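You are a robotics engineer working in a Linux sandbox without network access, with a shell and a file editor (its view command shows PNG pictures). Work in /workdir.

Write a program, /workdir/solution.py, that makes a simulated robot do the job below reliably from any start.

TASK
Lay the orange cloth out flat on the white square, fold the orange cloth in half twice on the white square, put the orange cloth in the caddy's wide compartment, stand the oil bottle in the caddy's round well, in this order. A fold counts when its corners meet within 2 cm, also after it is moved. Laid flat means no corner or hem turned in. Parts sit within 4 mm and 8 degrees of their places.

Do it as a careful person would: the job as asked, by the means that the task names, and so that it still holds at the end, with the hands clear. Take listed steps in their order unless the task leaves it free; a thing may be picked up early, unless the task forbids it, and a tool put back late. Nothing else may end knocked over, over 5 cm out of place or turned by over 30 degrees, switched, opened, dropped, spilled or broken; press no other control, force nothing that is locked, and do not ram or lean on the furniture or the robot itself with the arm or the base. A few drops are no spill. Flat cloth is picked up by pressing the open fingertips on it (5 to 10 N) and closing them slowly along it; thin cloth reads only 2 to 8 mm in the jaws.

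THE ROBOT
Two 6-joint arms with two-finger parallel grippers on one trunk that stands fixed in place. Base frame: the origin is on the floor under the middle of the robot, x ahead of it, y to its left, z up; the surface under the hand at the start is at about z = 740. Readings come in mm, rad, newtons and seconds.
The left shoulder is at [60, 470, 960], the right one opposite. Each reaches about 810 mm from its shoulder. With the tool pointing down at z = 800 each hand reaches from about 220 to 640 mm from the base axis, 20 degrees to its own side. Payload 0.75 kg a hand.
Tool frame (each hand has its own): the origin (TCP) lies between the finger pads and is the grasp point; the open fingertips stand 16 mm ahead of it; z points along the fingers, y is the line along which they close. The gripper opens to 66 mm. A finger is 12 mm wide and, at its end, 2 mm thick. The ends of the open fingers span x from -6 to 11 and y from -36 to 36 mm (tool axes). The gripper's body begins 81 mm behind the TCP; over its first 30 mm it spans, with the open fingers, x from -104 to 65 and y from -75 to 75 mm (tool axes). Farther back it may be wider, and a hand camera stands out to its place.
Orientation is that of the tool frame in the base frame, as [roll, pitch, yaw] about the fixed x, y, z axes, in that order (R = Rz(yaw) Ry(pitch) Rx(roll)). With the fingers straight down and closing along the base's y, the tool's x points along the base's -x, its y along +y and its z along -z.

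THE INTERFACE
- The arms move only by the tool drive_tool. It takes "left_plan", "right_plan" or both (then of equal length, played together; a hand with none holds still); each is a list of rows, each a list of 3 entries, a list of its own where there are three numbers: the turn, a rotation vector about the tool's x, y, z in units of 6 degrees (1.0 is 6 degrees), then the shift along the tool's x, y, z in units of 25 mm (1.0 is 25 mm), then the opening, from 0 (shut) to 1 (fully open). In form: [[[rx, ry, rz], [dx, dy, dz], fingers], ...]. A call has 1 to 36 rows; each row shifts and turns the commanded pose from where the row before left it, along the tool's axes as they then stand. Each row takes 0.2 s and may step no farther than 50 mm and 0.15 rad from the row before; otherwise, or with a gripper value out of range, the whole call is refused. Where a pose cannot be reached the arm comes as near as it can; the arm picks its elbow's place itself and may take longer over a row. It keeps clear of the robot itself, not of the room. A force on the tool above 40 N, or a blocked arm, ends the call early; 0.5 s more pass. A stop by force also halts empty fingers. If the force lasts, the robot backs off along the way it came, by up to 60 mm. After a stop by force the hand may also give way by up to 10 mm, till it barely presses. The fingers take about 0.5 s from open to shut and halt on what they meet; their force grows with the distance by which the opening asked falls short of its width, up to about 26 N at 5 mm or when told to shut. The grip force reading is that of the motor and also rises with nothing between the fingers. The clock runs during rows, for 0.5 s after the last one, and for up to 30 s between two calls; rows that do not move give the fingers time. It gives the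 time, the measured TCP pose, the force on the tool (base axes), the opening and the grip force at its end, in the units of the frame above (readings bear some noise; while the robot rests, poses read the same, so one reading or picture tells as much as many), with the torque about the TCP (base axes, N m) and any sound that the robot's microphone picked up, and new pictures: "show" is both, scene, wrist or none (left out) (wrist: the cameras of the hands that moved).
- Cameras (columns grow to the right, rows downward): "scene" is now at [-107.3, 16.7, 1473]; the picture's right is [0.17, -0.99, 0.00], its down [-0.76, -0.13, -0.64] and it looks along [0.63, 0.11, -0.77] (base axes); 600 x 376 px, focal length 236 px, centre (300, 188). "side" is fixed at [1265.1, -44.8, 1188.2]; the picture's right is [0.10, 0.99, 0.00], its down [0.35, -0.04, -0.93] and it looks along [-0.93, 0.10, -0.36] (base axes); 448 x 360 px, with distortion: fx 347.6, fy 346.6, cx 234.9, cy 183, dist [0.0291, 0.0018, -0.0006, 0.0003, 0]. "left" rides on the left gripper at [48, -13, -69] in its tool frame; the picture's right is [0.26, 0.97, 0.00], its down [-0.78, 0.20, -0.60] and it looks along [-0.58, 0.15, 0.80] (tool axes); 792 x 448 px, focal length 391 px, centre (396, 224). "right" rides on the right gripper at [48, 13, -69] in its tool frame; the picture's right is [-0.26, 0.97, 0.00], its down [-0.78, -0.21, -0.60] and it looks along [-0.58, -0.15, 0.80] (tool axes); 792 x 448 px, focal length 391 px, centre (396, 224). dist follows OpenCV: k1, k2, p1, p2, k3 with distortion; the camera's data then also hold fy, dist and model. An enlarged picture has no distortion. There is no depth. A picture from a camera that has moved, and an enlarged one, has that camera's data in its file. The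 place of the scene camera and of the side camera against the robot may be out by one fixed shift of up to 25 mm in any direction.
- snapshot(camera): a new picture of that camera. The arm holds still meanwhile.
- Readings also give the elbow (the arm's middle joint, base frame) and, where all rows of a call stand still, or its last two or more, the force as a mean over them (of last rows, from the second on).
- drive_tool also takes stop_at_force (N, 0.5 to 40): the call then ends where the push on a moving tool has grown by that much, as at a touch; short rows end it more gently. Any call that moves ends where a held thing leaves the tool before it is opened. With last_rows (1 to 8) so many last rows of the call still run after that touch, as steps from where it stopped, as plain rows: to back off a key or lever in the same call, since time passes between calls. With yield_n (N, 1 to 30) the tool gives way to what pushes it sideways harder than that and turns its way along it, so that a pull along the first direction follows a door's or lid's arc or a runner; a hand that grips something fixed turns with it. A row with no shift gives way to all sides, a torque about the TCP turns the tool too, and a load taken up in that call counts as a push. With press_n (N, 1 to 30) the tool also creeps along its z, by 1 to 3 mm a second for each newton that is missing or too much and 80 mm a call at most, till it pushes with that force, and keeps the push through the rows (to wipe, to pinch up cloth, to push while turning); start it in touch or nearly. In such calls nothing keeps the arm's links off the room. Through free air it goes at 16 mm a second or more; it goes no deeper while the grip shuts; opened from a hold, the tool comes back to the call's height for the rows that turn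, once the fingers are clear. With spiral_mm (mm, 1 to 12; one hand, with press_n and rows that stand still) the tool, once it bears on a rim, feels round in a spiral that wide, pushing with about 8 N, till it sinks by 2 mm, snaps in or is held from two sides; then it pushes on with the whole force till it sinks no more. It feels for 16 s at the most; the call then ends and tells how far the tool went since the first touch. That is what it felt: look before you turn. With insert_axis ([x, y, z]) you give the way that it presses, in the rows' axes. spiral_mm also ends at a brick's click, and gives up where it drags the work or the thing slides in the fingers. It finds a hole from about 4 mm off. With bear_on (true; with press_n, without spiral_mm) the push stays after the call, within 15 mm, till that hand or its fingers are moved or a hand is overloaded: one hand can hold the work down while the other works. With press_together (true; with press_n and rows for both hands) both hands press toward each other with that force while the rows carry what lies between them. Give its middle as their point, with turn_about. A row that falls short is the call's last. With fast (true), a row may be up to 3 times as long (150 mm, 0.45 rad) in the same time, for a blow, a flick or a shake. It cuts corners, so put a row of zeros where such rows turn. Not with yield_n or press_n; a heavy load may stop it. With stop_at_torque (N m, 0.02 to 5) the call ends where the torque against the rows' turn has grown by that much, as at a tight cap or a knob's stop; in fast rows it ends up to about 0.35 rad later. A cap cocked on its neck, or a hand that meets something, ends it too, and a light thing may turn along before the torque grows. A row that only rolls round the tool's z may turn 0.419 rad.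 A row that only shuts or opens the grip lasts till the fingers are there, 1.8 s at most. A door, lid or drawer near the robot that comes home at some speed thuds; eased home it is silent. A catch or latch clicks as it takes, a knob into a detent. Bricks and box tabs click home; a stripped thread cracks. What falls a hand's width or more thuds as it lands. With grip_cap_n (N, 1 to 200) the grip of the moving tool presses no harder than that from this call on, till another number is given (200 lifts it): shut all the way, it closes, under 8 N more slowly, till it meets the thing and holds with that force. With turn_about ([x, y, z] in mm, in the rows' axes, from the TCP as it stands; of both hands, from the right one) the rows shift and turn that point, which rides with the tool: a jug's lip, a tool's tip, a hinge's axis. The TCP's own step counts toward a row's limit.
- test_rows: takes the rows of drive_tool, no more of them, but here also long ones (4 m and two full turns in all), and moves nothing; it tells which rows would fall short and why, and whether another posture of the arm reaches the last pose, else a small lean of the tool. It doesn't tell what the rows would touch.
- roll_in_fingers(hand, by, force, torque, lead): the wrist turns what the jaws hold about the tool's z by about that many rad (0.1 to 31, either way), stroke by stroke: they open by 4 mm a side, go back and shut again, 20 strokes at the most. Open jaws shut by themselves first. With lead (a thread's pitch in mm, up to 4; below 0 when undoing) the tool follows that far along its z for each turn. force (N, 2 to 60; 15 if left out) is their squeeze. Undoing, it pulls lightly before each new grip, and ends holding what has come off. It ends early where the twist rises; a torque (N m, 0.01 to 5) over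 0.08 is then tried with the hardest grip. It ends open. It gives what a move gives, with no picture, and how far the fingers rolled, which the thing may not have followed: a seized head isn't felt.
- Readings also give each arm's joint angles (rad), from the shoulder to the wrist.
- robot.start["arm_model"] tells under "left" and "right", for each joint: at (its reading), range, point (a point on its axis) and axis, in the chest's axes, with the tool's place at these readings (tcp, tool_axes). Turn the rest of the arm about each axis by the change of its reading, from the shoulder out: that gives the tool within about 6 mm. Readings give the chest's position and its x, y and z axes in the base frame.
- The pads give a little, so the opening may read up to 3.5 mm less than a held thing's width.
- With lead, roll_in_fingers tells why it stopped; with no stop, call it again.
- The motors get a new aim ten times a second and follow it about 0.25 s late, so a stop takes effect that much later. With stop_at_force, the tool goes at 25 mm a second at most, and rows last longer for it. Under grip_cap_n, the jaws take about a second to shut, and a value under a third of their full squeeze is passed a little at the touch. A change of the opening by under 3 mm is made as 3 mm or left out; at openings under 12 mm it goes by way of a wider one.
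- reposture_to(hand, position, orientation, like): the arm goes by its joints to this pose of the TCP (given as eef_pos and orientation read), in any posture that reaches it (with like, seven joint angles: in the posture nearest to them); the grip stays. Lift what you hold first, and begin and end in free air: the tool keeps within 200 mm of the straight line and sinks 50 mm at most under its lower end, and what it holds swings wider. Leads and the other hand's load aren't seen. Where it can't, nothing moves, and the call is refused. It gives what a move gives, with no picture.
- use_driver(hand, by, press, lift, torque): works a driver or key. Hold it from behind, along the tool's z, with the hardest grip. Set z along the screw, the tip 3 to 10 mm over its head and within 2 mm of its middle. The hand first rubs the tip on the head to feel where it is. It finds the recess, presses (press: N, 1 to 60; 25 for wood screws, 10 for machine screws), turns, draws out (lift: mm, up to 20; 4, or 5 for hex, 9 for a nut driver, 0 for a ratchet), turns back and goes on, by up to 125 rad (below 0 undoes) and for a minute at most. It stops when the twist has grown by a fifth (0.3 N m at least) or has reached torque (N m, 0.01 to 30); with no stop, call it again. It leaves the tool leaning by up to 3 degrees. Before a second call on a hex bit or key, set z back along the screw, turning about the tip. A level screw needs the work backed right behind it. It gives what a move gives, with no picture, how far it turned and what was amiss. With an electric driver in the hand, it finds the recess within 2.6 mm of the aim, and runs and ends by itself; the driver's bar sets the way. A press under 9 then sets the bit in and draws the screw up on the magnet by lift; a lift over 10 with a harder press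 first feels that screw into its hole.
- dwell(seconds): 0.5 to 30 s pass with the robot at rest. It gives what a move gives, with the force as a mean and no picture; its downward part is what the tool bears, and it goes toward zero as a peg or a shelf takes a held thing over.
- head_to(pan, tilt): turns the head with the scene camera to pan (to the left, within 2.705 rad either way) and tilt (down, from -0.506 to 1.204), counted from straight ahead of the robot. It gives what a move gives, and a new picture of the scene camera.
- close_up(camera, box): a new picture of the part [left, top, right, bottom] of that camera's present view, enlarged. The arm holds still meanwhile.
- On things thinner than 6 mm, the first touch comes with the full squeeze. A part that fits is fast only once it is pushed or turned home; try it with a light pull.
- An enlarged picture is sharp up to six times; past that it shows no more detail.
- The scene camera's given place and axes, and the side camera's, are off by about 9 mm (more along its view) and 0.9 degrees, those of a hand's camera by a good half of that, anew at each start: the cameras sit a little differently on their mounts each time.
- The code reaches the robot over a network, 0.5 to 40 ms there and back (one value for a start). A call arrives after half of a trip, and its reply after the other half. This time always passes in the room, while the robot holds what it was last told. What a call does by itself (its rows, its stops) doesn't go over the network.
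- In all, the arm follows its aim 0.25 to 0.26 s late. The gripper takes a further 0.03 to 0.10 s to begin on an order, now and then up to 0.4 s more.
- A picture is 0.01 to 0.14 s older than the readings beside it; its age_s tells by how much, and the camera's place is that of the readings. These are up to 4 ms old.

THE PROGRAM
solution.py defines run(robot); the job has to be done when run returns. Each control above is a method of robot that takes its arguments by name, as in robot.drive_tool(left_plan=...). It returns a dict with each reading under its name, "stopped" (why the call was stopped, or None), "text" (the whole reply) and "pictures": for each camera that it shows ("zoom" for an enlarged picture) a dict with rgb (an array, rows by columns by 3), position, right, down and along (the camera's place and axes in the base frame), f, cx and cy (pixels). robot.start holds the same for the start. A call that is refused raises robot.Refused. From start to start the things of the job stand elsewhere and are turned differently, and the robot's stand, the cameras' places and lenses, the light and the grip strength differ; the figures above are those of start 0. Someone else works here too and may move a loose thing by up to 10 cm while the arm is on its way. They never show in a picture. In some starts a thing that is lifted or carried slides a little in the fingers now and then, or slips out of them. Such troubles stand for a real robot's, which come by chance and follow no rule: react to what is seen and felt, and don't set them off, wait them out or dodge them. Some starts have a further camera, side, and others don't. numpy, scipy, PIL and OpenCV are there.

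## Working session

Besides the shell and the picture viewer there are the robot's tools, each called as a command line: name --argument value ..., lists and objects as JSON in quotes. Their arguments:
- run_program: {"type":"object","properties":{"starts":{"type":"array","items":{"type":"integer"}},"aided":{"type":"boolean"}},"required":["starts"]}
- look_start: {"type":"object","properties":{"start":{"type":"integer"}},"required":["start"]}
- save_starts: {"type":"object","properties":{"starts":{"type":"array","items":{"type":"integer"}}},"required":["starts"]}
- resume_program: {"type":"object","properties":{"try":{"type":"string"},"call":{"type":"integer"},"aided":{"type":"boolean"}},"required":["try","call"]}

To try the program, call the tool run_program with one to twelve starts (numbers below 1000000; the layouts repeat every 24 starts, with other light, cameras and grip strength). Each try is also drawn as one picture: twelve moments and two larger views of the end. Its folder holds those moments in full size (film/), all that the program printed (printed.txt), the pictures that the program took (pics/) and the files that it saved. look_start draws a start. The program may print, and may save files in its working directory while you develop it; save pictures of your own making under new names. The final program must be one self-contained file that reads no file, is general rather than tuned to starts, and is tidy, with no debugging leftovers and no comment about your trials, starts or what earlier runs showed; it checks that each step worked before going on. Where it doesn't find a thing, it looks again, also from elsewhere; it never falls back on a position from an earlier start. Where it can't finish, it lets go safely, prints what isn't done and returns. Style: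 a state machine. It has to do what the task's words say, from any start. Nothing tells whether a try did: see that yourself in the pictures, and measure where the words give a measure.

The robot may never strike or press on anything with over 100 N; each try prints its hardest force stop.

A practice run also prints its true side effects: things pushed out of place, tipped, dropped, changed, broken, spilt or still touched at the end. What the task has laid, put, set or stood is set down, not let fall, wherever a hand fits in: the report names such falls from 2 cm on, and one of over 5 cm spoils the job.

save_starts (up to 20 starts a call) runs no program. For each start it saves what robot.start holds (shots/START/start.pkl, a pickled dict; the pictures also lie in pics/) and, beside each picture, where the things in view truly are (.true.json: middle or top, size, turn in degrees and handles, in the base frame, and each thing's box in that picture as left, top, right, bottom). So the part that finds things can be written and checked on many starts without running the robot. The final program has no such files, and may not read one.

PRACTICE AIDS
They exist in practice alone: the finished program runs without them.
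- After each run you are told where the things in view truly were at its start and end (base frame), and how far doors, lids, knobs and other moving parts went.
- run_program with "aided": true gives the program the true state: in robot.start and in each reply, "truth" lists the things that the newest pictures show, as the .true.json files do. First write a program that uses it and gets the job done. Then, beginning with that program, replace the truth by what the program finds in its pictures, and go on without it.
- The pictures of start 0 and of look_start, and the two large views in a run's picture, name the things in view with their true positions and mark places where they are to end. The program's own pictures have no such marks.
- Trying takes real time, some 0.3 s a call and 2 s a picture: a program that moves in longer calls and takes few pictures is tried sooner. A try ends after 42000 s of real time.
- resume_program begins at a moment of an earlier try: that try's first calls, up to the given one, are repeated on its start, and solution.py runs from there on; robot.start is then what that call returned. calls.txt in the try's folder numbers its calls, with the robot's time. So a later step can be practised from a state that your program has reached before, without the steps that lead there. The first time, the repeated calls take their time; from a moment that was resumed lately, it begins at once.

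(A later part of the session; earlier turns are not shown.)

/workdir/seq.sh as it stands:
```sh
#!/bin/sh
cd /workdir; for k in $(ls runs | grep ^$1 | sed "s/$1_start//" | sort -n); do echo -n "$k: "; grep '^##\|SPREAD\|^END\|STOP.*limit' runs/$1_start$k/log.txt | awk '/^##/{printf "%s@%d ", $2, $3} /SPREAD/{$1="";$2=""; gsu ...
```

```bash
cd /workdir; cat src/handling.py
```

```text
# ---------------------------------------------------------------- handling cloth

PRESS = 9.0  # newtons
SCOOP_LEAN = 0.75
CREEP = 1.4 * UP  # a row that doesn't move at all would wait for the fingers


class Pinch:
    """Where a hand is to pinch: the outer finger's spot, the way from it to the inner finger, and the opening.

    The inner finger stays put while the jaws shut, unless the pinch is centred. Partner is the other hand's place,
    and thickness is what the jaws read at least when they have a good hold.
    """

    def __init__(self, hand, outer, inward, opening, centred=False, partner=None, stance=None, thickness=1.45):
        self.hand, self.opening, self.centred, self.thickness = hand, opening, centred, thickness
        self.middle = outer + unit(inward) * opening / 2
        outward = heading(radial(hand, self.middle))
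        utmost = self.middle + outward * (6.0 + max(0.0, outward @ unit(inward)) * opening / 2 * (not centred))
        self.stance = stance or level_attitude(hand, raised(utmost, TABLE), bearing(inward) + np.pi / 2, partner)
        if self.middle[0] < STAND_FRONT + 7 + 0.1 * abs(self.middle[1] - SHOULDER[hand][1]):
            self.stance = None
        if self.stance:
            self.yaw, self.tilt = self.stance
            self.axes = attitude(self.yaw, self.tilt)
            self.sign = np.sign(self.axes[:2, 1] @ inward)
            self.line = self.sign * self.axes[:2, 1]
            self.askew = abs(float(cross2(self.line, unit(inward))))

    @classmethod
    def at_tip(cls, hand, tip, partner=None, opening=30.0):
        """A small bite of a tip, along its middle line; a larger one would crease it for good."""
        return cls(hand, tip.place - 2.0 * tip.inward, tip.inward, opening, partner=partner)

    @classmethod
    def along_hem(cls, hand, place, along, inside, inset, opening, centred=False):
        """A pleat across a hem, with both fingers on the cloth even where the jaws can't be set parallel to it."""
        across = turned(unit(along), np.pi / 2)
        across *= np.sign(across @ inside)
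        pinch = cls(hand, place - opening / 2 * unit(along) + inset * across, along, opening, centred)
        if pinch.stance:
            pinch.middle = pinch.middle + across * max(0.0, pinch.askew * opening / 2 - 2.0)
        return pinch

    def touch(self):
        """The tool's tip when the fingers touch down."""
        pad = np.clip(2.5 + 20 * self.tilt, -4.0, 9.0)
        return raised(self.middle - pad * self.axes[:2, 0], touch_height(self.axes))

    def face_about(self):
        """The same pinch with the hand turned by half a turn."""
        self.yaw, self.tilt, self.sign = wrapped(self.yaw + np.pi), -self.tilt, -self.sign
        self.axes = attitude(self.yaw, self.tilt)

    def rolled(self, angle):
        """The axes with the outer finger raised by this angle."""
        return spin(angle * raised(turned(self.line, np.pi / 2), 0.0)) @ self.axes

    def widen(self, more):
        self.opening += more
        if not self.centred:
            self.middle = self.middle + self.line * (more / 2 + 3.0)


def leant(axes, toward, angle):
    """The axes with the fingers swung toward a level direction."""
    return spin(angle * np.cross(-UP, raised(unit(toward[:2]), 0.0))) @ axes


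def leaning(hand, tip, yaw, toward, angle):
    """Axes that lean by up to this angle: less where the arm's reach would bring the gripper down to the table."""
    for part in np.linspace(1, 0, 11):
        axes = leant(attitude(yaw), toward, part * angle)
        if -within_reach(hand, tip, axes)[2, 2] > np.cos(0.87):
            break
    return axes


def touch_height(axes):
    return TABLE + 0.5 + 9.0 * norm(axes[:2, 2])


class Handler:
    """The hands' moves with the cloth."""

    def __init__(self, arms):
        self.arms = arms
        self.held = {}

    def holds(self, *hands):
        return all(hand in self.held and 0.7 < self.arms.width(hand) < 14 for hand in hands)

    def hover(self, spots):
        """Steers the tips till they stand right above their spots. Gives the aims that this took."""
        aims = dict(spots)
        for _ in range(3):
            self.arms.move({hand: [(aim + 7 * UP,)] for hand, aim in aims.items()}, speed=60)
            off = {hand: raised(self.arms.pose(hand)[0] - spot, 0.0) for hand, spot in spots.items()}
            if max(map(norm, off.values())) < 0.9:
                break
            aims = {hand: aims[hand] - 0.8 * np.clip(off[hand], -6, 6) for hand in spots}
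        return aims

    def press_on(self, spots):
        """From just above, sets each tip on its spot and presses. Gives the poses that keep up the push."""
        arms = self.arms
        arms.play({hand: [(spot + height * UP, arms.aim(hand)[1], arms.opening[hand], push)
                          for height, push in ((4.0, 0.0), (0.5, 0.0), (0.0, PRESS))] for hand, spot in spots.items()})
        return {hand: (raised(spot, arms.pose(hand)[0][2] - 0.5), arms.aim(hand)[1]) for hand, spot in spots.items()}

    def shut_on(self, pinches):
        spots = {p.hand: p.touch() for p in pinches}
        poses, tracks = self.press_on(self.hover(spots) if pinches[0].centred else spots), {}
        for p in pinches:
            tip, axes = poses[p.hand]
            slide = 0.0 if p.centred else p.sign / 2
            tracks[p.hand] = [(tip + slide * (p.opening - width) * axes[:, 1] + CREEP * (0.5 - row % 2), axes, width, PRESS)
                              for row, width in enumerate((*np.linspace(p.opening, 13.0, 6)[1:], 0.0, 0.0), 1)]
            self.held[p.hand] = p
        self.arms.play(tracks)

    def pinch(self, pinches):
        """Presses the open fingertips on the cloth and shuts them. True if every hand then holds some."""
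        arms = self.arms
        if not arms.move({p.hand: [(p.touch() + 80 * UP, p.axes, p.opening),
                                   (p.touch() + 40 * UP,), (p.touch() + 12 * UP,)] for p in pinches}):
            return False
        self.shut_on(pinches)
        missed = [p for p in pinches if arms.width(p.hand) < p.thickness]
        if missed:
            for p in missed:
                p.widen(10.0)
            arms.move({p.hand: [(arms.aim(p.hand)[0] + UP, None, 20.0), (arms.aim(p.hand)[0] + 2 * UP, None, p.opening),
                                (arms.aim(p.hand)[0] + 20 * UP,), (p.touch() + 16 * UP,)] for p in missed})
            self.shut_on(missed)
        return self.holds(*(p.hand for p in pinches))

    def let_go(self, hands, sweep=(0.0, 0.0), floor=TABLE):
        """Opens the jaws close above the floor and lifts them; a sweep lays over the flap that stood in them."""
        arms, paths = self.arms, {}
        high = [hand for hand in hands if self.holds(hand) and arms.aim(hand)[0][2] > floor + 25]
        for nearer in (0.0, 0.2, 0.2) if high else ():
            places = {hand: arms.aim(hand)[0] + nearer * (SHOULDER[hand] - arms.aim(hand)[0]) for hand in high}
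            if arms.move({hand: [(raised(place, floor + 18),)] for hand, place in places.items()}, speed=120):
                break
        for hand in hands:
            tip = arms.aim(hand)[0]
            away = tip + raised(sweep, 0.0)
            paths[hand] = [(tip + CREEP, None, 16.0), (tip, None, 16.0 if any(sweep) else 36.0),
                           (tip + CREEP,), (away,), (away + 45 * UP,)]
            self.held.pop(hand, None)
        arms.move(paths, speed=110)

    def drag(self, strokes):
        """Presses the fingertips on the cloth and slides it: (from, to) for each hand. False if out of reach."""
        stances = {hand: level_attitude(hand, raised(max(ends, key=lambda p: norm(p - SHOULDER[hand][:2])), TABLE),
                                        radial(hand, ends[1]), strokes[OTHER[hand]][1]) for hand, ends in strokes.items()}
        if not all(stances.values()):
            return False
        arms = self.arms
        axes = {hand: attitude(*stance) for hand, stance in stances.items()}
        spots = {hand: raised(strokes[hand][0], touch_height(axes[hand])) for hand in strokes}
        if not arms.move({hand: [(spot + 70 * UP, axes[hand], 16.0), (spot + 12 * UP,)] for hand, spot in spots.items()}):
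            return False
        poses = self.press_on(spots)
        lags = {hand: np.zeros(2) for hand in strokes}
        longest = max(norm(end - start) for start, end in strokes.values())
        for share in (min(1.0, 14.0 / longest), min(1.0, 30.0 / longest), 1.0):
            places = {hand: start + share * (end - start) for hand, (start, end) in strokes.items()}
            if not arms.move({hand: [(raised(places[hand] - lags[hand], poses[hand][0][2]),)] for hand in strokes}, 70, PRESS):
                break
            lags = {hand: np.clip(arms.miss(hand)[:2], -12, 12) for hand in strokes}
        arms.move({hand: [(arms.aim(hand)[0] + 45 * UP,)] for hand in strokes}, speed=110)
        return True

    def stroke(self, pinches, steps):
        """The inner finger pins the cloth while the outer one goes through (opening, height above the cloth) steps."""
        arms = self.arms

        def pose(p, pin, width, lift):
            return pin + raised(-p.line * width / 2, lift / 2), p.rolled(lift / width), width

        pins = {p.hand: p.touch() + raised(p.line * p.opening / 2, 0.0) for p in pinches}
        starts = {p.hand: pose(p, pins[p.hand], *steps[0]) for p in pinches}
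        if not arms.move({hand: [(tip + 70 * UP, axes, width), (tip + 35 * UP,), (tip + 12 * UP,)]
                          for hand, (tip, axes, width) in starts.items()}):
            return
        pressed = self.press_on({hand: start[0] for hand, start in starts.items()})
        arms.play({p.hand: [(*pose(p, pins[p.hand] + pressed[p.hand][0] - starts[p.hand][0], *step), PRESS)
                            for step in steps[1:]] for p in pinches})
        arms.move({p.hand: [(arms.aim(p.hand)[0] + 50 * UP,)] for p in pinches}, speed=130)

    def smooth(self, pinches):
        """A pinch backward: the outer finger skims over the corner and unfolds what lies on top of it."""
        self.stroke(pinches, list(zip(np.linspace(13.0, FULL_OPEN, 9), np.linspace(2.6, 0.8, 9))))

    def slip_off(self, hands):
        """Opens the leaning jaws and draws them back off the cloth."""
        paths = {}
        for hand in hands:
            tip, axes = self.arms.aim(hand)
            paths[hand] = [(tip + CREEP, None, 16.0), (tip, None, 26.0), (tip - 25 * axes[:, 2], None, 30.0),
                           (tip - 40 * axes[:, 2] + 25 * UP,)]
            self.held.pop(hand, None)
        self.arms.move(paths, speed=110)

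    @staticmethod
    def trail(length, travel, slack=20.0, last=6.0):
        """(distance, height) of a hand that lays hanging cloth down: level at first, so that its end trails."""
        laid = min(25 + slack, 0.3 * length)
        return [(0.0, length + slack), (travel - length + laid - 10, length - laid), (travel - 25, last + 12), (travel, last)]

    def lay_kite(self, start, end):
        """Hangs the cloth from the right hand and draws it out on the table. True if the hand still holds it."""
        arms = self.arms
        tip, upright = arms.aim("right")[0], attitude(bearing(end - start) + np.pi / 2)
        arms.move({"right": [(raised(tip[:2] + 25 * self.held["right"].line, TABLE + 90),)]})
        if self.holds("right"):
            arms.move({"right": [(raised((tip[:2] + start) / 2, TABLE + 380), upright), (raised(start, TABLE + 445), upright)]})
            self.put_down({"right": [(raised(start + gone * unit(end - start), TABLE + height), upright)
                                     for gone, height in self.trail(392.0, norm(end - start), 32.0, 14.0)]})
        return self.holds("right")

    def put_down(self, paths, speed=200.0):
        self.arms.move(paths, speed=speed)

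    def lay(self, start, end, length, span, ease=16.0, by_corners=False):
        """Both hands lift the cloth till it hangs by this length, stretch it across the way and lay it from start to end.

        Jaws that hold corners turn with them, which keeps the hem between them from rolling over, and end leaning.
        True if both hands still hold the cloth.
        """
        arms = self.arms
        tips = {hand: arms.pose(hand)[0][:2] for hand in HANDS}
        middle, line = (tips["left"] + tips["right"]) / 2, tips["left"] - tips["right"]
        turn = wrapped(np.pi / 2 - bearing(line))
        yaws = {hand: radial(hand, tips[hand]) + wrapped(bearing(arms.aim(hand)[1][:2, 1]) - np.pi / 2 - radial(hand, tips[hand]))
                for hand in HANDS}
        way = np.sign(end[0] - start[0])
        twists = {hand: by_corners * (0.7 * way * SIDE[hand] - wrapped(yaws[hand] - bearing(line), np.pi)) for hand in HANDS}

        def waypoint(hand, place, height, share, width, twisted=0.0):
            half = SIDE[hand] * width / 2 * heading(bearing(line) + share * turn)
            tip = raised(place + half, TABLE + height)
            yaw = yaws[hand] + share * turn + twisted * twists[hand]
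            yaw = np.clip(yaw, radial(hand, tip) - 2.6, radial(hand, tip) + 2.6)
            return tip, attitude(yaw, lean_from(place - half, tip, yaw))

        arms.move({hand: [(raised(tips[hand] - SIDE[hand] * ease / 2 * unit(line), TABLE + 45),)] for hand in HANDS})
        if not self.holds(*HANDS):
            return False
        lift, down = {}, {}
        for hand in HANDS:
            lift[hand] = [waypoint(hand, middle + share * (start - middle), np.interp(share, [0.0, 0.8], [90.0, length + 35]),
                                   share, norm(line) - ease, share / 2) for share in np.linspace(0, 1, 6)]
            lift[hand].append(waypoint(hand, start, length + 35, 1.0, span, 0.5))
            down[hand] = [waypoint(hand, start + gone * unit(end - start), height, 1.0, span, twisted)
                          for (gone, height), twisted in zip(self.trail(length, norm(end - start)), (0.5, 0.7, 1.0, 1.0))]
            tip, axes = down[hand][-1]
            yaw = bearing(axes[:2, 1]) - np.pi / 2
            if by_corners:
                inward = heading(-SIDE[hand] * (2.0 if way > 0 else 0.6))
                ends = [tip + raised([-way * back, 0], up) for (tip, _), back, up in zip(down[hand][-2:], (35, 14), (55, 26))]
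                down[hand][-2:] = [(tip, leaning(hand, tip, yaw, inward, lean)) for tip, lean in zip(ends, (0.6, 0.8))]
                continue
            stance = extension(hand, tip, axes) > WRIST_REACH and level_attitude(hand, raised(tip, TABLE), yaw)
            if stance:
                axes = attitude(*stance) @ spin(np.pi * UP * (abs(wrapped(stance[0] - yaw)) > np.pi / 2))
            down[hand][-2:] = [(tip + 9 * norm(axes[:2, 2]) * UP, axes) for tip, _ in down[hand][-2:]]
        arms.move(lift)
        self.put_down(down)
        return self.holds(*HANDS)

    def fan(self, target):
        """The left hand carries its end of a strip's spine over to the other end, and lets go there.

        It first peels the strip back along the diagonal, then circles the spine's middle, so the flap is never slack.
        Held high, the flap doesn't drag the lower half along. At last the fingers lean toward the flap, so that its
        two layers lie as they will once they are free.
        """
        arms = self.arms
        start = arms.pose("left")[0][:2]
        along = unit(target - start)
        across = turned(along, np.pi / 2)
        pivot = (start + target) / 2 - 17 * across
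        yaw = wrapped(bearing(arms.aim("left")[1][:2, 1]) - np.pi / 2)

        def mirrored(angle, height, share=1.0, lean=0.0):
            normal = turned(along, angle)
            place = start + 2 * share * normal * ((pivot - start) @ normal)
            tip = raised(place - (share == 1) * unit(place - pivot) * max(height - 35, 0) ** 1.5 / 14, TABLE + height)
            return tip, leaning("left", tip, yaw - share * (np.pi - 2 * angle), turned(across, 2 * angle), lean)

        peel = [mirrored(np.pi / 4, height, share) for share, height in ((0.15, 35.0), (0.5, 75.0), (1.0, 55.0))]
        circle = [mirrored(angle, np.interp(angle, [0.0, 0.05, 0.55, np.pi / 4], [15.0, 65.0, 65.0, 55.0]),
                           lean=np.interp(angle, [np.pi / 8, np.pi / 4], [0.7, 0.0]))
                  for angle in (*np.linspace(np.pi / 4, 0, 9)[1:-1], 0.05, 0.0)]
        arms.move({"left": peel + circle}, speed=110)
        self.slip_off(["left"])

    def scoop(self, place, inward, rise):
        """The left hand leans till its lower finger slides under a fold, and shuts on the fold.

        That finger lifts the fold by rise, and on to the other one; an upper finger that came down would drag the top
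        layer back. The smaller the rise, the surer is the hold.
        """
        arms, opening = self.arms, min(36.0 + 1.25 * rise, 46.0)
        axes = leant(attitude(bearing(inward) + np.pi / 2), inward, SCOOP_LEAN)
        axes = within_reach("left", raised(place, TABLE + 12), axes)
        to_middle = axes[:, 1] * np.sign(axes[2, 1]) * opening / 2

        def tip(gone, height):
            return raised(place + gone * inward, TABLE + 1.6 + height) + to_middle

        if not arms.move({"left": [(tip(-30, 110), axes, opening), (tip(-30, 70),), (tip(-22, 25),), (tip(-18, 10),)]}):
            return
        level = (self.press_on({"left": tip(-16, 0)})["left"][0] - tip(-16, 0))[2] + 1.0
        arms.move({"left": [(tip(-16, level + 0.5),), (tip(9, level),)]}, speed=45)
        gone, level = 9 + 0.4 * rise, level + rise
        arms.move({"left": [(tip(gone, level),)]}, speed=45)
        travels = (opening - 5) * np.array([0.16, 0.32, 0.48, 0.64, 0.8, 1.0, 1.0])
        arms.play({"left": [(tip(gone + 0.34 * travel, level + 0.3 * travel) + CREEP * (row % 2), axes,
                             (opening - travel) * (row < 6), 0.0) for row, travel in enumerate(travels, 1)]})
        self.held["left"] = None
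```

run_program --starts '[24,25,26,27,28,32,33,34,36,37,45,47]' --aided true

```text
start 24: the program ran to its end; ended at 270 s after 165 calls; force stops 0; side effects: none; picture: runs/057_start24/film.png
truly, at the start (base frame, mm): orange cloth middle [434.0, -340.0, 761.0], its own corners [[487.0, -353.0, 741.0], [456.0, -250.0, 741.0], [454.0, -362.0, 773.0], [384.0, -446.0, 742.0]], 22% lying open; white square top [450.0, 60.0, 740.0], turned -90.0 degrees; caddy's wide compartment top [425.0, 390.0, 746.0], turned -90.0 degrees; brown oil bottle middle [402.0, 564.0, 797.0], turned -81.0 degrees; wooden care caddy middle [450.0, 390.0, 760.0], turned -90.0 degrees
truly, at the end (base frame, mm): orange cloth middle [421.0, 399.0, 750.0], its own corners [[498.0, 333.0, 747.0], [495.0, 333.0, 752.0], [491.0, 320.0, 752.0], [499.0, 333.0, 748.0]], 26% lying open; white square top [450.0, 60.0, 740.0], turned -90.0 degrees; caddy's wide compartment top [425.0, 390.0, 746.0], turned -90.0 degrees; brown oil bottle middle [402.0, 564.0, 797.0], turned -81.0 degrees; wooden care caddy middle [450.0, 390.0, 760.0], turned -90.0 degrees

start 25: the program ran to its end; ended at 340 s after 218 calls; force stops 0; side effects: none; picture: runs/057_start25/film.png
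truly, at the start (base frame, mm): orange cloth middle [444.0, -402.0, 762.0], its own corners [[485.0, -389.0, 741.0], [419.0, -309.0, 741.0], [492.0, -358.0, 742.0], [392.0, -520.0, 743.0]], 21% lying open; white square top [500.0, 10.0, 740.0], turned -90.0 degrees; caddy's wide compartment top [475.0, 340.0, 746.0], turned -90.0 degrees; brown oil bottle middle [453.0, 483.0, 797.0], turned -90.0 degrees; wooden care caddy middle [500.0, 340.0, 760.0], turned -90.0 degrees
truly, at the end (base frame, mm): orange cloth middle [469.0, 346.0, 750.0], its own corners [[537.0, 272.0, 747.0], [537.0, 272.0, 749.0], [535.0, 265.0, 748.0], [531.0, 268.0, 757.0]], 26% lying open; white square top [500.0, 10.0, 740.0], turned -90.0 degrees; caddy's wide compartment top [475.0, 340.0, 746.0], turned -90.0 degrees; brown oil bottle middle [453.0, 483.0, 797.0], turned -90.0 degrees

start 26: the program ran to its end; ended at 224 s after 138 calls; force stops 0; side effects: none; picture: runs/057_start26/film.png
truly, at the start (base frame, mm): orange cloth middle [557.0, -337.0, 762.0], its own corners [[597.0, -345.0, 741.0], [550.0, -238.0, 741.0], [620.0, -320.0, 768.0], [531.0, -443.0, 741.0]], 19% lying open; white square top [550.0, 60.0, 740.0], turned -90.0 degrees; caddy's wide compartment top [525.0, 390.0, 746.0], turned -90.0 degrees; brown oil bottle middle [515.0, 556.0, 797.0], turned -88.0 degrees
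truly, at the end (base frame, mm): orange cloth middle [521.0, 400.0, 750.0], its own corners [[584.0, 320.0, 759.0], [592.0, 329.0, 758.0], [593.0, 327.0, 747.0], [588.0, 327.0, 758.0]], 27% lying open; white square top [550.0, 60.0, 740.0], turned -90.0 degrees; caddy's wide compartment top [525.0, 390.0, 746.0], turned -90.0 degrees; brown oil bottle middle [515.0, 556.0, 797.0], turned -88.0 degrees

start 27: the program ran to its end; ended at 208 s after 142 calls; force stops 0; side effects: none; picture: runs/057_start27/film.png
truly, at the start (base frame, mm): orange cloth middle [542.0, -361.0, 761.0], its own corners [[589.0, -368.0, 741.0], [554.0, -260.0, 742.0], [608.0, -356.0, 768.0], [467.0, -448.0, 741.0]], 19% lying open; white square top [500.0, 10.0, 740.0], turned -90.0 degrees; caddy's wide compartment top [475.0, 340.0, 746.0], turned -90.0 degrees; brown oil bottle middle [486.0, 499.0, 797.0], turned -95.0 degrees
truly, at the end (base frame, mm): orange cloth middle [471.0, 343.0, 749.0], its own corners [[540.0, 266.0, 748.0], [537.0, 266.0, 747.0], [543.0, 270.0, 753.0], [540.0, 265.0, 753.0]], 26% lying open; white square top [500.0, 10.0, 740.0], turned -90.0 degrees; caddy's wide compartment top [475.0, 340.0, 746.0], turned -90.0 degrees; brown oil bottle middle [486.0, 499.0, 797.0], turned -95.0 degrees

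start 28: the program ran to its end; ended at 250 s after 155 calls; force stops 0; side effects: none; picture: runs/057_start28/film.png
truly, at the start (base frame, mm): orange cloth middle [479.0, -332.0, 763.0], its own corners [[532.0, -323.0, 741.0], [464.0, -260.0, 741.0], [529.0, -320.0, 780.0], [444.0, -459.0, 741.0]], 20% lying open; white square top [450.0, 10.0, 740.0], turned -90.0 degrees; caddy's wide compartment top [425.0, 340.0, 746.0], turned -90.0 degrees; brown oil bottle middle [432.0, 479.0, 797.0], turned -87.0 degrees; wooden care caddy middle [450.0, 340.0, 760.0], turned -90.0 degrees
truly, at the end (base frame, mm): orange cloth middle [420.0, 349.0, 750.0], its own corners [[496.0, 285.0, 749.0], [492.0, 278.0, 756.0], [491.0, 274.0, 755.0], [501.0, 283.0, 752.0]], 26% lying open; white square top [450.0, 10.0, 740.0], turned -90.0 degrees; caddy's wide compartment top [425.0, 340.0, 746.0], turned -90.0 degrees; brown oil bottle middle [432.0, 479.0, 797.0], turned -87.0 degrees; wooden care caddy middle [450.0, 340.0, 760.0], turned -90.0 degrees

start 32: the program ran to its end; ended at 256 s after 171 calls; force stops 0; side effects: none; picture: runs/057_start32/film.png
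truly, at the start (base frame, mm): orange cloth middle [425.0, -413.0, 761.0], its own corners [[472.0, -408.0, 741.0], [423.0, -323.0, 741.0], [482.0, -367.0, 764.0], [349.0, -492.0, 742.0]], 20% lying open; white square top [400.0, 10.0, 740.0], turned -90.0 degrees; caddy's wide compartment top [375.0, 340.0, 746.0], turned -90.0 degrees; brown oil bottle middle [348.0, 506.0, 797.0], turned -120.0 degrees; wooden care caddy middle [400.0, 340.0, 760.0], turned -90.0 degrees
truly, at the end (base frame, mm): orange cloth middle [368.0, 355.0, 750.0], its own corners [[442.0, 283.0, 756.0], [438.0, 283.0, 757.0], [442.0, 285.0, 757.0], [442.0, 286.0, 747.0]], 25% lying open; white square top [400.0, 10.0, 740.0], turned -90.0 degrees; caddy's wide compartment top [375.0, 340.0, 746.0], turned -90.0 degrees; brown oil bottle middle [348.0, 506.0, 797.0], turned -120.0 degrees; wooden care caddy middle [400.0, 340.0, 760.0], turned -90.0 degrees

start 33: the program ran to its end; ended at 390 s after 223 calls; force stops 0; side effects: ck cloth is still touched; picture: runs/057_start33/film.png
truly, at the start (base frame, mm): orange cloth middle [476.0, -310.0, 761.0], its own corners [[512.0, -328.0, 741.0], [482.0, -206.0, 742.0], [535.0, -262.0, 770.0], [392.0, -409.0, 741.0]], 21% lying open; white square top [550.0, 60.0, 740.0], turned -90.0 degrees; caddy's wide compartment top [525.0, 390.0, 746.0], turned -90.0 degrees; brown oil bottle middle [563.0, 564.0, 797.0], turned -68.0 degrees; wooden care caddy middle [550.0, 390.0, 760.0], turned -90.0 degrees
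truly, at the end (base frame, mm): orange cloth middle [409.0, -220.0, 751.0], its own corners [[474.0, -230.0, 745.0], [420.0, -316.0, 747.0], [459.0, -272.0, 741.0], [290.0, -82.0, 749.0]], 41% lying open; white square top [550.0, 60.0, 740.0], turned -90.0 degrees; caddy's wide compartment top [525.0, 390.0, 746.0], turned -90.0 degrees; brown oil bottle middle [563.0, 564.0, 797.0], turned -68.0 degrees; wooden care caddy middle [550.0, 390.0, 760.0], turned -90.0 degrees

start 34: the program ran to its end; ended at 393 s after 251 calls; force stops 0; side effects: none; picture: runs/057_start34/film.png
truly, at the start (base frame, mm): orange cloth middle [535.0, -362.0, 762.0], its own corners [[576.0, -358.0, 741.0], [517.0, -273.0, 741.0], [608.0, -326.0, 783.0], [471.0, -487.0, 741.0]], 22% lying open; white square top [600.0, 10.0, 740.0], turned -90.0 degrees; caddy's wide compartment top [575.0, 340.0, 746.0], turned -90.0 degrees; brown oil bottle middle [597.0, 520.0, 797.0], turned -93.0 degrees
truly, at the end (base frame, mm): orange cloth middle [566.0, 345.0, 750.0], its own corners [[634.0, 276.0, 760.0], [638.0, 268.0, 747.0], [640.0, 265.0, 748.0], [629.0, 266.0, 757.0]], 27% lying open; white square top [600.0, 10.0, 740.0], turned -90.0 degrees; caddy's wide compartment top [575.0, 340.0, 746.0], turned -90.0 degrees; brown oil bottle middle [597.0, 520.0, 797.0], turned -93.0 degrees

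start 36: the program ran to its end; ended at 313 s after 207 calls; force stops 0; side effects: none; picture: runs/057_start36/film.png
truly, at the start (base frame, mm): orange cloth middle [587.0, -316.0, 760.0], its own corners [[631.0, -327.0, 741.0], [594.0, -217.0, 741.0], [642.0, -306.0, 763.0], [489.0, -402.0, 741.0]], 22% lying open; white square top [600.0, 10.0, 740.0], turned -90.0 degrees; caddy's wide compartment top [575.0, 340.0, 746.0], turned -90.0 degrees; brown oil bottle middle [567.0, 528.0, 797.0], turned -84.0 degrees
truly, at the end (base frame, mm): orange cloth middle [570.0, 356.0, 750.0], its own corners [[644.0, 287.0, 762.0], [643.0, 284.0, 750.0], [645.0, 282.0, 752.0], [640.0, 282.0, 760.0]], 26% lying open; white square top [600.0, 10.0, 740.0], turned -90.0 degrees; caddy's wide compartment top [575.0, 340.0, 746.0], turned -90.0 degrees; brown oil bottle middle [567.0, 528.0, 797.0], turned -84.0 degrees

start 37: the program ran to its end; ended at 236 s after 152 calls; force stops 0; side effects: none; picture: runs/057_start37/film.png
truly, at the start (base frame, mm): orange cloth middle [493.0, -355.0, 760.0], its own corners [[526.0, -351.0, 741.0], [468.0, -251.0, 741.0], [531.0, -281.0, 757.0], [457.0, -427.0, 773.0]], 24% lying open; white square top [550.0, 10.0, 740.0], turned -90.0 degrees; caddy's wide compartment top [525.0, 340.0, 746.0], turned -90.0 degrees; brown oil bottle middle [532.0, 502.0, 797.0], turned -74.0 degrees
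truly, at the end (base frame, mm): orange cloth middle [524.0, 344.0, 750.0], its own corners [[601.0, 278.0, 747.0], [603.0, 279.0, 756.0], [600.0, 271.0, 752.0], [604.0, 276.0, 753.0]], 27% lying open; white square top [550.0, 10.0, 740.0], turned -90.0 degrees; caddy's wide compartment top [525.0, 340.0, 746.0], turned -90.0 degrees; brown oil bottle middle [532.0, 502.0, 797.0], turned -74.0 degrees

start 45: the program ran to its end; ended at 444 s after 298 calls; force stops 0; side effects: none; picture: runs/057_start45/film.png
truly, at the start (base frame, mm): orange cloth middle [429.0, -349.0, 761.0], its own corners [[471.0, -359.0, 741.0], [425.0, -254.0, 741.0], [488.0, -318.0, 756.0], [384.0, -457.0, 743.0]], 19% lying open; white square top [400.0, 10.0, 740.0], turned -90.0 degrees; caddy's wide compartment top [375.0, 340.0, 746.0], turned -90.0 degrees; brown oil bottle middle [368.0, 504.0, 797.0], turned -94.0 degrees; wooden care caddy middle [400.0, 340.0, 760.0], turned -90.0 degrees
truly, at the end (base frame, mm): orange cloth middle [372.0, 370.0, 753.0], its own corners [[452.0, 316.0, 768.0], [432.0, 304.0, 755.0], [445.0, 302.0, 764.0], [452.0, 314.0, 752.0]], 25% lying open; white square top [400.0, 10.0, 740.0], turned -90.0 degrees; caddy's wide compartment top [375.0, 340.0, 746.0], turned -90.0 degrees; brown oil bottle middle [368.0, 504.0, 797.0], turned -94.0 degrees; wooden care caddy middle [400.0, 340.0, 760.0], turned -90.0 degrees

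start 47: the program ran to its end; ended at 227 s after 148 calls; force stops 0; side effects: none; picture: runs/057_start47/film.png
truly, at the start (base frame, mm): orange cloth middle [555.0, -325.0, 757.0], its own corners [[602.0, -328.0, 741.0], [532.0, -244.0, 741.0], [492.0, -267.0, 744.0], [532.0, -482.0, 741.0]], 27% lying open; white square top [600.0, 10.0, 740.0], turned -90.0 degrees; caddy's wide compartment top [575.0, 340.0, 746.0], turned -90.0 degrees; brown oil bottle middle [587.0, 497.0, 797.0], turned -94.0 degrees
truly, at the end (base frame, mm): orange cloth middle [572.0, 354.0, 750.0], its own corners [[645.0, 286.0, 754.0], [639.0, 284.0, 752.0], [637.0, 265.0, 749.0], [635.0, 269.0, 747.0]], 26% lying open; white square top [600.0, 10.0, 740.0], turned -90.0 degrees; caddy's wide compartment top [575.0, 340.0, 746.0], turned -90.0 degrees; brown oil bottle middle [587.0, 497.0, 797.0], turned -94.0 degrees
```

```bash
cd /workdir; for s in 24 25 26 27 28 32 33 34 36 37 45 47; do echo "== $s"; grep -h REL runs/057_start$s/printed.txt runs/057_start$s/log.txt 2>/dev/null | sort -u -s -k2,2 | cut -c1-150; done; ./seq.sh 057
```

```text
== 24
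REL check_fanned {'Tr': [2, 2, 1], 'Tl': [-6, -13, 5], 'Bl': [0, 7, 5]} max 20
REL check_half {'Tr': [5, 5, 0], 'Tl': [10, 298, 3], 'Bl': [4, 294, -1]} max 298
REL check_quarter {'Tr': [3, 3, 1], 'Tl': [-6, -11, 4], 'Bl': [-1, 6, 4]} max 17
REL check_stowed {'Tr': [1, 0, 1], 'Tl': [-7, -13, 5], 'Bl': [-3, 0, 5]} max 15
== 25
REL check_fanned {'Tr': [0, 1, 2], 'Tl': [1, -9, 3], 'Bl': [-4, 3, 9]} max 14
REL check_half {'Tr': [2, 7, 1], 'Tl': [1, 311, 24], 'Bl': [-8, 310, 13]} max 311
REL check_quarter {'Tr': [-1, 2, 2], 'Tl': [-1, -7, 0], 'Bl': [-2, -1, 10]} max 11
REL check_stowed {'Tr': [0, 0, 2], 'Tl': [-2, -7, 1], 'Bl': [-6, -4, 10]} max 12
== 26
REL check_fanned {'Tr': [0, 5, 11], 'Tl': [-11, -6, 15], 'Bl': [-3, 9, 9]} max 19
REL check_half {'Tr': [1, 6, 10], 'Tl': [6, 297, 3], 'Bl': [3, 296, 3]} max 297
REL check_quarter {'Tr': [1, 4, 10], 'Tl': [-9, -7, 12], 'Bl': [-3, 5, 10]} max 16
REL check_stowed {'Tr': [-1, 2, 11], 'Tl': [-9, -7, 12], 'Bl': [-5, 0, 11]} max 16
== 27
REL check_fanned {'Tr': [4, 2, 1], 'Tl': [1, -3, 4], 'Bl': [2, 1, 6]} max 6
REL check_half {'Tr': [7, 6, 0], 'Tl': [3, 316, 8], 'Bl': [-3, 315, 6]} max 316
REL check_quarter {'Tr': [4, 2, 1], 'Tl': [2, -3, 5], 'Bl': [4, 1, 5]} max 6
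REL check_stowed {'Tr': [3, 0, 1], 'Tl': [3, -1, 6], 'Bl': [6, 4, 6]} max 9
== 28
REL check_fanned {'Tr': [3, -2, 3], 'Tl': [-8, -11, 4], 'Bl': [-3, 1, 5]} max 14
REL check_half {'Tr': [2, 0, 9], 'Tl': [3, 296, -2], 'Bl': [-1, 292, -4]} max 296
REL check_quarter {'Tr': [3, -2, 3], 'Tl': [-8, -11, 4], 'Bl': [-3, -3, 5]} max 14
REL check_stowed {'Tr': [5, -2, 3], 'Tl': [-5, -11, 6], 'Bl': [-4, -7, 7]} max 13
== 32
REL check_fanned {'Tr': [0, -2, 10], 'Tl': [-4, 0, 9], 'Bl': [-1, -2, 10]} max 10
REL check_half {'Tr': [1, 1, 14], 'Tl': [4, 286, 1], 'Bl': [1, 297, 3]} max 297
REL check_quarter {'Tr': [0, -2, 10], 'Tl': [-4, -1, 9], 'Bl': [-1, -2, 11]} max 11
REL check_stowed {'Tr': [0, -3, 9], 'Tl': [-4, -3, 10], 'Bl': [0, -1, 10]} max 11
== 33
== 34
REL check_fanned {'Tr': [2, -3, 1], 'Tl': [-9, 2, 10], 'Bl': [-10, 4, 12]} max 17
REL check_half {'Tr': [2, -4, 1], 'Tl': [7, 293, 0], 'Bl': [4, 298, 0]} max 302
REL check_quarter {'Tr': [2, -3, 1], 'Tl': [-9, 2, 9], 'Bl': [-9, 4, 12]} max 17
REL check_stowed {'Tr': [2, -3, 1], 'Tl': [-9, -2, 10], 'Bl': [-4, 8, 13]} max 17
== 36
REL check_fanned {'Tr': [6, -2, 3], 'Tl': [-2, -1, 7], 'Bl': [3, 6, 9]} max 11
REL check_half {'Tr': [9, -1, 2], 'Tl': [10, 294, -8], 'Bl': [8, 292, -9]} max 295
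REL check_quarter {'Tr': [2, 1, 0], 'Tl': [-6, 1, 9], 'Bl': [-1, 8, 11]} max 13
REL check_stowed {'Tr': [2, -2, 2], 'Tl': [-3, -2, 10], 'Bl': [1, 3, 12]} max 12
== 37
REL check_fanned {'Tr': [1, -3, 6], 'Tl': [-3, -10, 4], 'Bl': [1, 3, 8]} max 14
REL check_half {'Tr': [1, -1, 6], 'Tl': [8, 294, 4], 'Bl': [5, 291, -4]} max 295
REL check_quarter {'Tr': [2, -2, 6], 'Tl': [-3, -9, 4], 'Bl': [3, 3, 8]} max 14
REL check_stowed {'Tr': [3, -2, 6], 'Tl': [-1, -7, 5], 'Bl': [2, 1, 9]} max 9
== 45
REL check_fanned {'Tr': [17, -11, 8], 'Tl': [23, 6, 3], 'Bl': [25, 10, 18]} max 32
REL check_half {'Tr': [19, -10, 8], 'Tl': [21, 281, 10], 'Bl': [18, 285, -4]} max 295
REL check_quarter {'Tr': [16, -11, 8], 'Tl': [25, 6, 3], 'Bl': [25, 9, 16]} max 31
REL check_stowed {'Tr': [13, -2, 9], 'Tl': [20, 10, -3], 'Bl': [20, 12, 13]} max 26
== 47
REL check_fanned {'Tr': [2, -4, 2], 'Tl': [-4, 6, 3], 'Bl': [0, 6, 6]} max 11
REL check_half {'Tr': [3, -4, 2], 'Tl': [5, 309, 16], 'Bl': [7, 318, 1]} max 322
REL check_quarter {'Tr': [2, -5, 2], 'Tl': [-4, 5, 3], 'Bl': [0, 5, 5]} max 11
REL check_stowed {'Tr': [2, -4, 2], 'Tl': [4, 15, 5], 'Bl': [10, 17, 7]} max 23
24: tip@20 t drop_anchor@38 tip@40 t apex@74 TOW hem@105 hem@120 AWAY smooth@144 hem@163 AWAY smooth@185 fold_once@194 fold_twice@211 [7,8,289,293,294,298] pat_corner@223 [3,6,8,15,17,20] quarter@248 [4,5,7,13,16,17] spine@248 stow_cloth@258 stowed@267 [1,5,5,13,15,15] [1,5,5,13,15,15] END
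25: tip@19 t drop_anchor@38 tip@40 t hem@73 tip@73 t drop_anchor@96 tip@98 t apex@132 TOW smooth@154 smooth@172 hem@192 AWAY smooth@213 hem@231 AWAY smooth@256 fold_once@264 fold_twice@281 [7,14,303,304,310,311] pat_corner@293 [2,8,9,10,10,14] quarter@318 [3,7,8,9,10,11] spine@318 stow_cloth@328 stowed@337 [2,7,7,10,10,12] [2,7,7,10,10,12] END
26: tip@19 t apex@52 TOW hem@96 TOW smooth@121 tug@139 fold_once@149 fold_twice@165 [3,11,290,291,296,297] pat_corner@177 [5,12,13,16,18,19] quarter@202 [4,10,11,13,15,16] spine@202 stow_cloth@212 stowed@221 [4,8,11,12,12,16] [4,8,11,12,12,16] END
27: tip@20 t apex@55 TOW smooth@77 tug@95 fold_once@103 fold_twice@120 [6,9,309,310,315,316] pat_corner@131 [4,4,5,5,6,6] quarter@156 [4,4,4,6,6,6] spine@156 quarter@167 [4,4,6,6,6,7] spine@171 quarter@182 [4,4,6,6,8,8] spine@186 stow_cloth@196 stowed@204 [3,5,5,6,7,9] [3,5,5,6,7,9] END
28: tip@19 t drop_anchor@37 tip@39 t apex@73 TOW hem@115 TOW smooth@136 fold_once@145 fold_twice@162 [6,9,292,292,296,296] pat_corner@173 [4,5,7,13,14,14] quarter@199 [4,6,6,9,14,14] spine@199 quarter@210 [4,5,6,9,13,13] spine@214 quarter@225 [4,5,5,9,12,13] spine@229 stow_cloth@239 stowed@247 [4,6,10,11,13,13] [4,6,10,11,13,13] END
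32: tip@19 t drop_anchor@40 tip@42 tip@56 t drop_anchor@75 tip@77 t apex@110 TOW smooth@147 tug@165 tug@174 fold_once@183 fold_twice@198 [11,14,285,286,296,297] pat_corner@210 [1,3,4,9,10,10] quarter@234 [1,3,4,9,10,11] spine@234 stow_cloth@244 stowed@253 [2,4,4,9,10,11] [2,4,4,9,10,11] END
33: tip@18 t apex@53 TOW tip@99 t drop_anchor@118 tip@120 t apex@153 TOW tip@195 t drop_anchor@213 tip@215 tip@234 t apex@268 TOW hem@303 TOW smooth@324 hem@342 AWAY tip@371 END
34: tip@18 t drop_anchor@37 tip@39 t apex@72 TOW hem@95 TOW smooth@116 smooth@134 hem@147 TOW smooth@161 smooth@179 hem@192 TOW smooth@212 hem@230 AWAY smooth@250 tug@268 hem@278 AWAY smooth@298 tug@307 fold_once@317 fold_twice@334 [4,5,293,297,298,302] pat_corner@346 [3,3,13,15,16,17] quarter@371 [3,3,12,14,15,17] spine@371 stow_cloth@381 stowed@390 [3,11,13,14,15,17] [3,11,13,14,15,17] END
36: tip@18 t apex@53 TOW hem@75 TOW smooth@101 hem@119 AWAY smooth@139 tug@149 fold_once@159 fold_twice@176 [3,9,292,293,294,295] pat_corner@188 [7,7,8,9,10,11] quarter@213 [2,8,10,12,13,13] spine@213 quarter@225 [2,10,10,12,13,14] spine@229 quarter@240 [2,10,11,12,13,14] spine@244 quarter@256 [2,10,10,11,13,14] spine@260 quarter@271 [2,10,10,11,13,14] spine@275 quarter@287 [2,10,10,11,14,15] spine@290 stow_cloth@300 stowed@309 [3,6,9,10,11,12] [3,6,9,10,11,12] END
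37: tip@19 t drop_anchor@37 tip@39 t apex@72 TOW smooth@100 smooth@118 hem@130 AWAY smooth@150 fold_once@159 fold_twice@177 [6,9,291,292,294,295] pat_corner@188 [6,6,8,8,11,14] quarter@213 [5,6,8,9,10,14] spine@213 stow_cloth@224 stowed@232 [4,6,7,8,9,9] [4,6,7,8,9,9] END
45: tip@19 tip@33 tip@49 t drop_anchor@67 tip@69 t drop_anchor@86 tip@88 t apex@122 TOW hem@153 TOW smooth@180 hem@198 AWAY smooth@217 hem@226 hem@243 AWAY smooth@264 hem@282 AWAY smooth@306 tug@314 fold_once@323 fold_twice@341 [14,22,281,285,291,295] pat_corner@353 [15,18,21,23,24,32] quarter@378 [13,19,21,23,25,31] spine@378 quarter@389 [13,19,22,24,25,31] spine@393 quarter@405 [13,20,22,25,25,32] spine@408 quarter@420 [14,19,22,25,25,32] spine@423 stow_cloth@433 stowed@441 [15,16,16,18,22,26] [15,16,16,18,22,26] END
47: tip@19 tip@34 t apex@68 TOW smooth@94 hem@112 AWAY smooth@133 tug@142 fold_once@151 fold_twice@168 [5,17,309,313,318,322] pat_corner@180 [4,5,7,8,10,11] quarter@205 [4,5,7,7,10,11] spine@205 stow_cloth@214 stowed@223 [4,6,16,19,20,23] [4,6,16,19,20,23] END
```

```bash
cd /workdir; cat an40.py; cat zs.sh; cat src/e4.py; ls runs/057_start24
```

```text
# an40.py RUN: corner offsets through the folds
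from lib import *
import re
for D in sorted(glob.glob(f'runs/{sys.argv[1]}_start*/')):
    L=open(D+'log.txt').read().split('\n'); ids=None; out=[]; st=''
    for l in L:
        if l.startswith('##'): st=l.split()[1]
        m=re.match(r'LOOK \d+ (\w+) .*?(\[\[.*\]\])',l)
        if m: C=np.array(eval(m.group(2)))
        if l.startswith('## fold_once'):
            r=np.argsort(C[:,1])[:2]; q=np.argsort(C[:,1])[2:]; r=r[np.argsort(C[r,0])]; q=q[np.argsort(C[q,0])]; ids=[r[0],r[1],q[1],q[0]]; out.append('flat z%s'%(C[ids,2]-741).tolist())
        if m and ids and (m.group(1) in('check_half','check_quarter','stowed') or st=='stow_cloth' or m.group(1).startswith('fix')):
            out.append(m.group(1)[-7:]+str((C[ids[1:]]-C[ids[0]]).tolist()).replace(' ','')+'%d'%max(norm(a-b) for a in C for b in C))
    if out: print(D[14:-1],' '.join(out))
#!/bin/sh
cd /workdir; python3 - "$@" <<'P'
from lib import *
import os
ims=[]; W=int(os.environ.get('W',450))
for r in sys.argv[1:]:
  for f in sorted(glob.glob(f'runs/{r}*/a*{os.environ.get("P","_z")}*.jpg')):
    i=cv2.imread(f); q=min(W/i.shape[1],.66*W/i.shape[0]); i=cv2.resize(i,None,fx=q,fy=q,interpolation=cv2.INTER_AREA); cv2.putText(i,f[5:8]+f[14:].replace('/',' ')[:-4],(2,12),0,.45,(255,0,0),1); ims.append(i)
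sheet(ims,min(len(ims),1800//W))
P

import inspect
def chain(n=2):
    names = [f.function for f in inspect.stack(0)[2:9] if f.function not in ('move', 'play', 'rest', 'step', 'run', '<dictcomp>', 'wrapped_put')]
    return '<'.join(names[:n])
class Dev(Job):
    n = 0; tag = ''; t = None; dS = np.zeros(2)
    def __init__(self, robot):
        super().__init__(robot); A = self.arms; H = self.handler; play = A.play; put = H.put_down
        def logged(tracks, **k):
            ok = play(tracks, **k); who = chain()
            if not who.startswith(('park', 'shots', 'step_aside', 'let_go')) or not ok:
                print(f"  {who:24s}{'' if ok else ' CUT'} t={A.last['time_s']:.1f}" + ''.join(f" | {h[0]} {A.pose(h)[0]} lag{A.miss(h)} F{np.round(A.last[h + '_contact_force']).astype(int)} w{A.width(h)}" for h in tracks))
            return ok
        def wrapped_put(*a, **k):
            self.hang(); return put(*a, **k)
        pinch = H.pinch
        def logged_pinch(ps, **k):
            C = TC(self) if self.t else None
            print('  PINCH', [(p.hand[0], p.middle.round().tolist(), 'yaw %.2f tilt %.2f askew %.2f op %d' % (p.yaw, p.tilt, p.askew, p.opening), C is not None and int(np.linalg.norm(C[:, :2] - (p.middle - p.line * (p.opening / 2 - 2)), axis=1).min())) for p in ps])
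            return pinch(ps, **k)
        A.play, H.put_down, H.pinch = logged, wrapped_put, logged_pinch
    def hang(self):
        A = self.arms; hs = [h for h in HANDS if h in self.handler.held]
        if not hs: return
        P = np.mean([A.pose(h)[0] for h in hs], 0); z = P[2]
        v = self.eyes.scene(np.vstack([raised(rectangle(P, (240, 380)), TABLE), raised(rectangle(P, (60, 380)), z + 30)]))
        self.t = truth(self.robot.seen); self.keep('hang', v, None, self.t)
        if self.t: print('   hand->corners', {h: np.linalg.norm(TC(self) - A.pose(h)[0], axis=1).round().astype(int).tolist() for h in hs})
    def see_cloth(self):
        o = super().see_cloth(); self.t = truth(self.robot.seen)
        self.keep(self.tag, self.view, o, self.t)
        if o is not None and (o.area > .7 * 9e4 or self.tag.startswith('check')):
            s = Sheet(o); print('   sheet sides', s.sides, 'fill %.3f' % s.fill, 'gaps', s.gaps, 'cuts', s.cuts, 'wav', np.array(s.waviness), 'yaw %.2f' % s.yaw, 'mid', s.middle - self.square)
        if self.t and self.tag.startswith('check'): self.spread()
        return o
    def spread(self):
        C = TC(self); print('   SPREAD', self.tag, sorted(int(norm(C[i] - C[j])) for i in range(4) for j in range(i)))
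    def see_caddy(self):
        v = super().see_caddy(); self.keep('caddy_' + self.tag, v, None, truth(self.robot.seen))
        if self.well is not None: print('   well', self.well - self.square, 'yaw %.2f' % self.caddy_yaw, 'covered', len(covered_floor(v, self.well, self.caddy_yaw)))
        return v
    def watch_grip(self):
        ok = super().watch_grip(); v = self.eyes.wrist('left'); g = self.grip; foot = g.foot(*self.arms.pose('left')); b = truth(self.arms.last, 'oil bottle')
        print('   GRIP foot', foot, ok, 'changed', g.offset - g.first[0], 'swing %.2f' % (g.tilt - g.first[1]), 'well_error', g.well_error, b and {k: b[k] for k in b if k in ('top', 'middle', 'centre')}); self.keep('grip', v, None, None); return ok
    def check_stowed(self):
        s = super().check_stowed(); self.look_caddy(); return s
    def look_caddy(self):
        M = self.well - WELL_TO_COMPARTMENT * heading(self.caddy_yaw)
        v = self.eyes.scene(raised(rectangle(M, (280, 300)), 760)); self.t = truth(self.robot.seen); self.keep('stowed', v, None, self.t); self.spread()
    def keep(self, tag, v, o, t):
        self.n += 1
        print('LOOK', self.n, tag, 'area %.2f' % (o.area / 9e4) if o else None, t and np.array(t['own_corners']).astype(int).tolist(), t and (t['lies_open'], t['top_z']), 'real %d' % (time.time() - T0))
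        pickle.dump(dict(rgb=v.rgb.astype(np.uint8), position=v.position, right=v.axes[:, 0], down=v.axes[:, 1], along=v.axes[:, 2], f=v.f, cx=v.centre[0] + .5, cy=v.centre[1] + .5, square=self.square, truth=t, hands={h: (*self.arms.pose(h), self.arms.width(h)) for h in HANDS}, dS=self.dS, well=self.well, caddy_yaw=self.caddy_yaw), open(f'v{self.n:02d}_{tag}.pkl', 'wb'))
        im = np.ascontiguousarray(v.rgb.astype(np.uint8)[..., ::-1])
        if o:
            cv2.polylines(im, [v.project(raised(o.points, 741.5)).round().astype(np.int32)], True, (255, 0, 0), 1)
            for p in o.tips:
                u = v.project(raised(p.place, 741.5)).astype(int); cv2.putText(im, '%d/%.1f' % (np.degrees(p.angle), p.cornerness), tuple(u), 0, .4, (0, 90, 0), 1)
        if t:
            for k, c in enumerate(t['own_corners']):
                cv2.circle(im, tuple(v.project(np.array(c) + np.r_[self.dS, 0]).astype(int)), 3, (0, 0, 255), -1)
        cv2.imwrite(f'a{self.n:02d}_{tag}.jpg', im)
    def zoom(self, tag, P, r):
        v = self.eyes.scene(raised(rectangle(P, r), TABLE)); self.keep(tag, v, None, self.t)
    def wrist_view(self, tag, hand):
        self.arms.rest([hand], show='wrist'); self.keep(tag, self.eyes.wrist(hand), None, self.t)

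class Spy:
    def __init__(self, robot):
        self.r = robot; self.start = robot.start; self.Refused = robot.Refused; self.seen = robot.start; self.calls = 0
    def __getattr__(self, name):
        def call(**k):
            r = getattr(self.r, name)(**k); self.calls += 1
            if name == 'close_up' or r.get('pictures'): self.seen = r
            if r.get('stopped') or 'out of reach' in r['text']: print('  STOP', name, r.get('stopped'), [l for l in r['text'].split('\n') if 'out of reach' in l])
            for l in r['text'].split('\n'):
                if 'sound' in l or 'hear' in l or 'microphone' in l: print('  SOUND', l)
            return r
        return call

def begin(robot, cls=Dev):
    J = cls(Spy(robot)); A = J.arms; state = J.find_square
    while state == J.find_square: state = step(J, state)
    S = J.square; t = truth(robot.start, 'white square')
    J.dS = S - np.array(t['top'][:2]) if t else np.zeros(2); print('dS', J.dS)
    print('STATE', dict(square=S.tolist(), dS=J.dS.tolist(), offsets={h: A.offsets[h].round(5).tolist() for h in HANDS}, mount={h: J.eyes.mount[h].round(5).tolist() for h in HANDS}, pos=J.eyes.whole.position.tolist(), axes=J.eyes.whole.axes.tolist()))
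    J.var = int(round(robot.start['left_eef_pos'][0] * 10))
    return J

def TC(J): return np.array(J.t['own_corners']) + np.r_[J.dS, 0]
def step(J, state):
    J.tag = state.__name__; print('##', J.tag, J.arms.last['time_s'], 'call', J.robot.calls); return state()

def restore(robot, st, cls=Dev):
    J = cls(Spy(robot)); A = J.arms
    J.square, J.dS = np.array(st['square']), np.array(st['dS'])
    for h in HANDS:
        A.offsets[h] = np.array(st['offsets'][h]); J.eyes.mount[h] = np.array(st['mount'][h]); A.aims[h] = A.pose(h)
    J.eyes.whole = View(robot.snapshot(camera='scene')['pictures']['scene']).placed(np.array(st['pos']), np.array(st['axes']))
    J.var = 0
    return J
a01_survey.jpg
a02_take_tip.jpg
a03_hang.jpg
a04_take_tail.jpg
a05_take_tip.jpg
a06_hang.jpg
a07_take_tail.jpg
a08_hang.jpg
a09_take_apex.jpg
a10_hang.jpg
a11_survey.jpg
a12_survey.jpg
a13_hang.jpg
a14_survey.jpg
a15_survey.jpg
a16_hang.jpg
a17_survey.jpg
a18_survey.jpg
a19_hang.jpg
a20_check_half.jpg
a21_check_fanned.jpg
a22_fanned_z.jpg
a23_pat.jpg
a24_wside.jpg
a25_wtop.jpg
a26_check_quarter.jpg
a27_quarter_z.jpg
a28_caddy_take_spine.jpg
a29_hang.jpg
a30_check_stowed.jpg
a31_caddy_check_stowed.jpg
a32_stowed.jpg
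calls.txt
film
film.png
log.txt
pics
printed.txt
solution.py
v01_survey.pkl
v02_take_tip.pkl
v03_hang.pkl
v04_take_tail.pkl
v05_take_tip.pkl
v06_hang.pkl
v07_take_tail.pkl
v08_hang.pkl
v09_take_apex.pkl
v10_hang.pkl
v11_survey.pkl
v12_survey.pkl
v13_hang.pkl
v14_survey.pkl
v15_survey.pkl
v16_hang.pkl
v17_survey.pkl
v18_survey.pkl
v19_hang.pkl
v20_check_half.pkl
v21_check_fanned.pkl
v22_fanned_z.pkl
v23_pat.pkl
v24_wside.pkl
v25_wtop.pkl
v26_check_quarter.pkl
v27_quarter_z.pkl
v28_caddy_take_spine.pkl
v29_hang.pkl
v30_check_stowed.pkl
v31_caddy_check_stowed.pkl
v32_stowed.pkl
```

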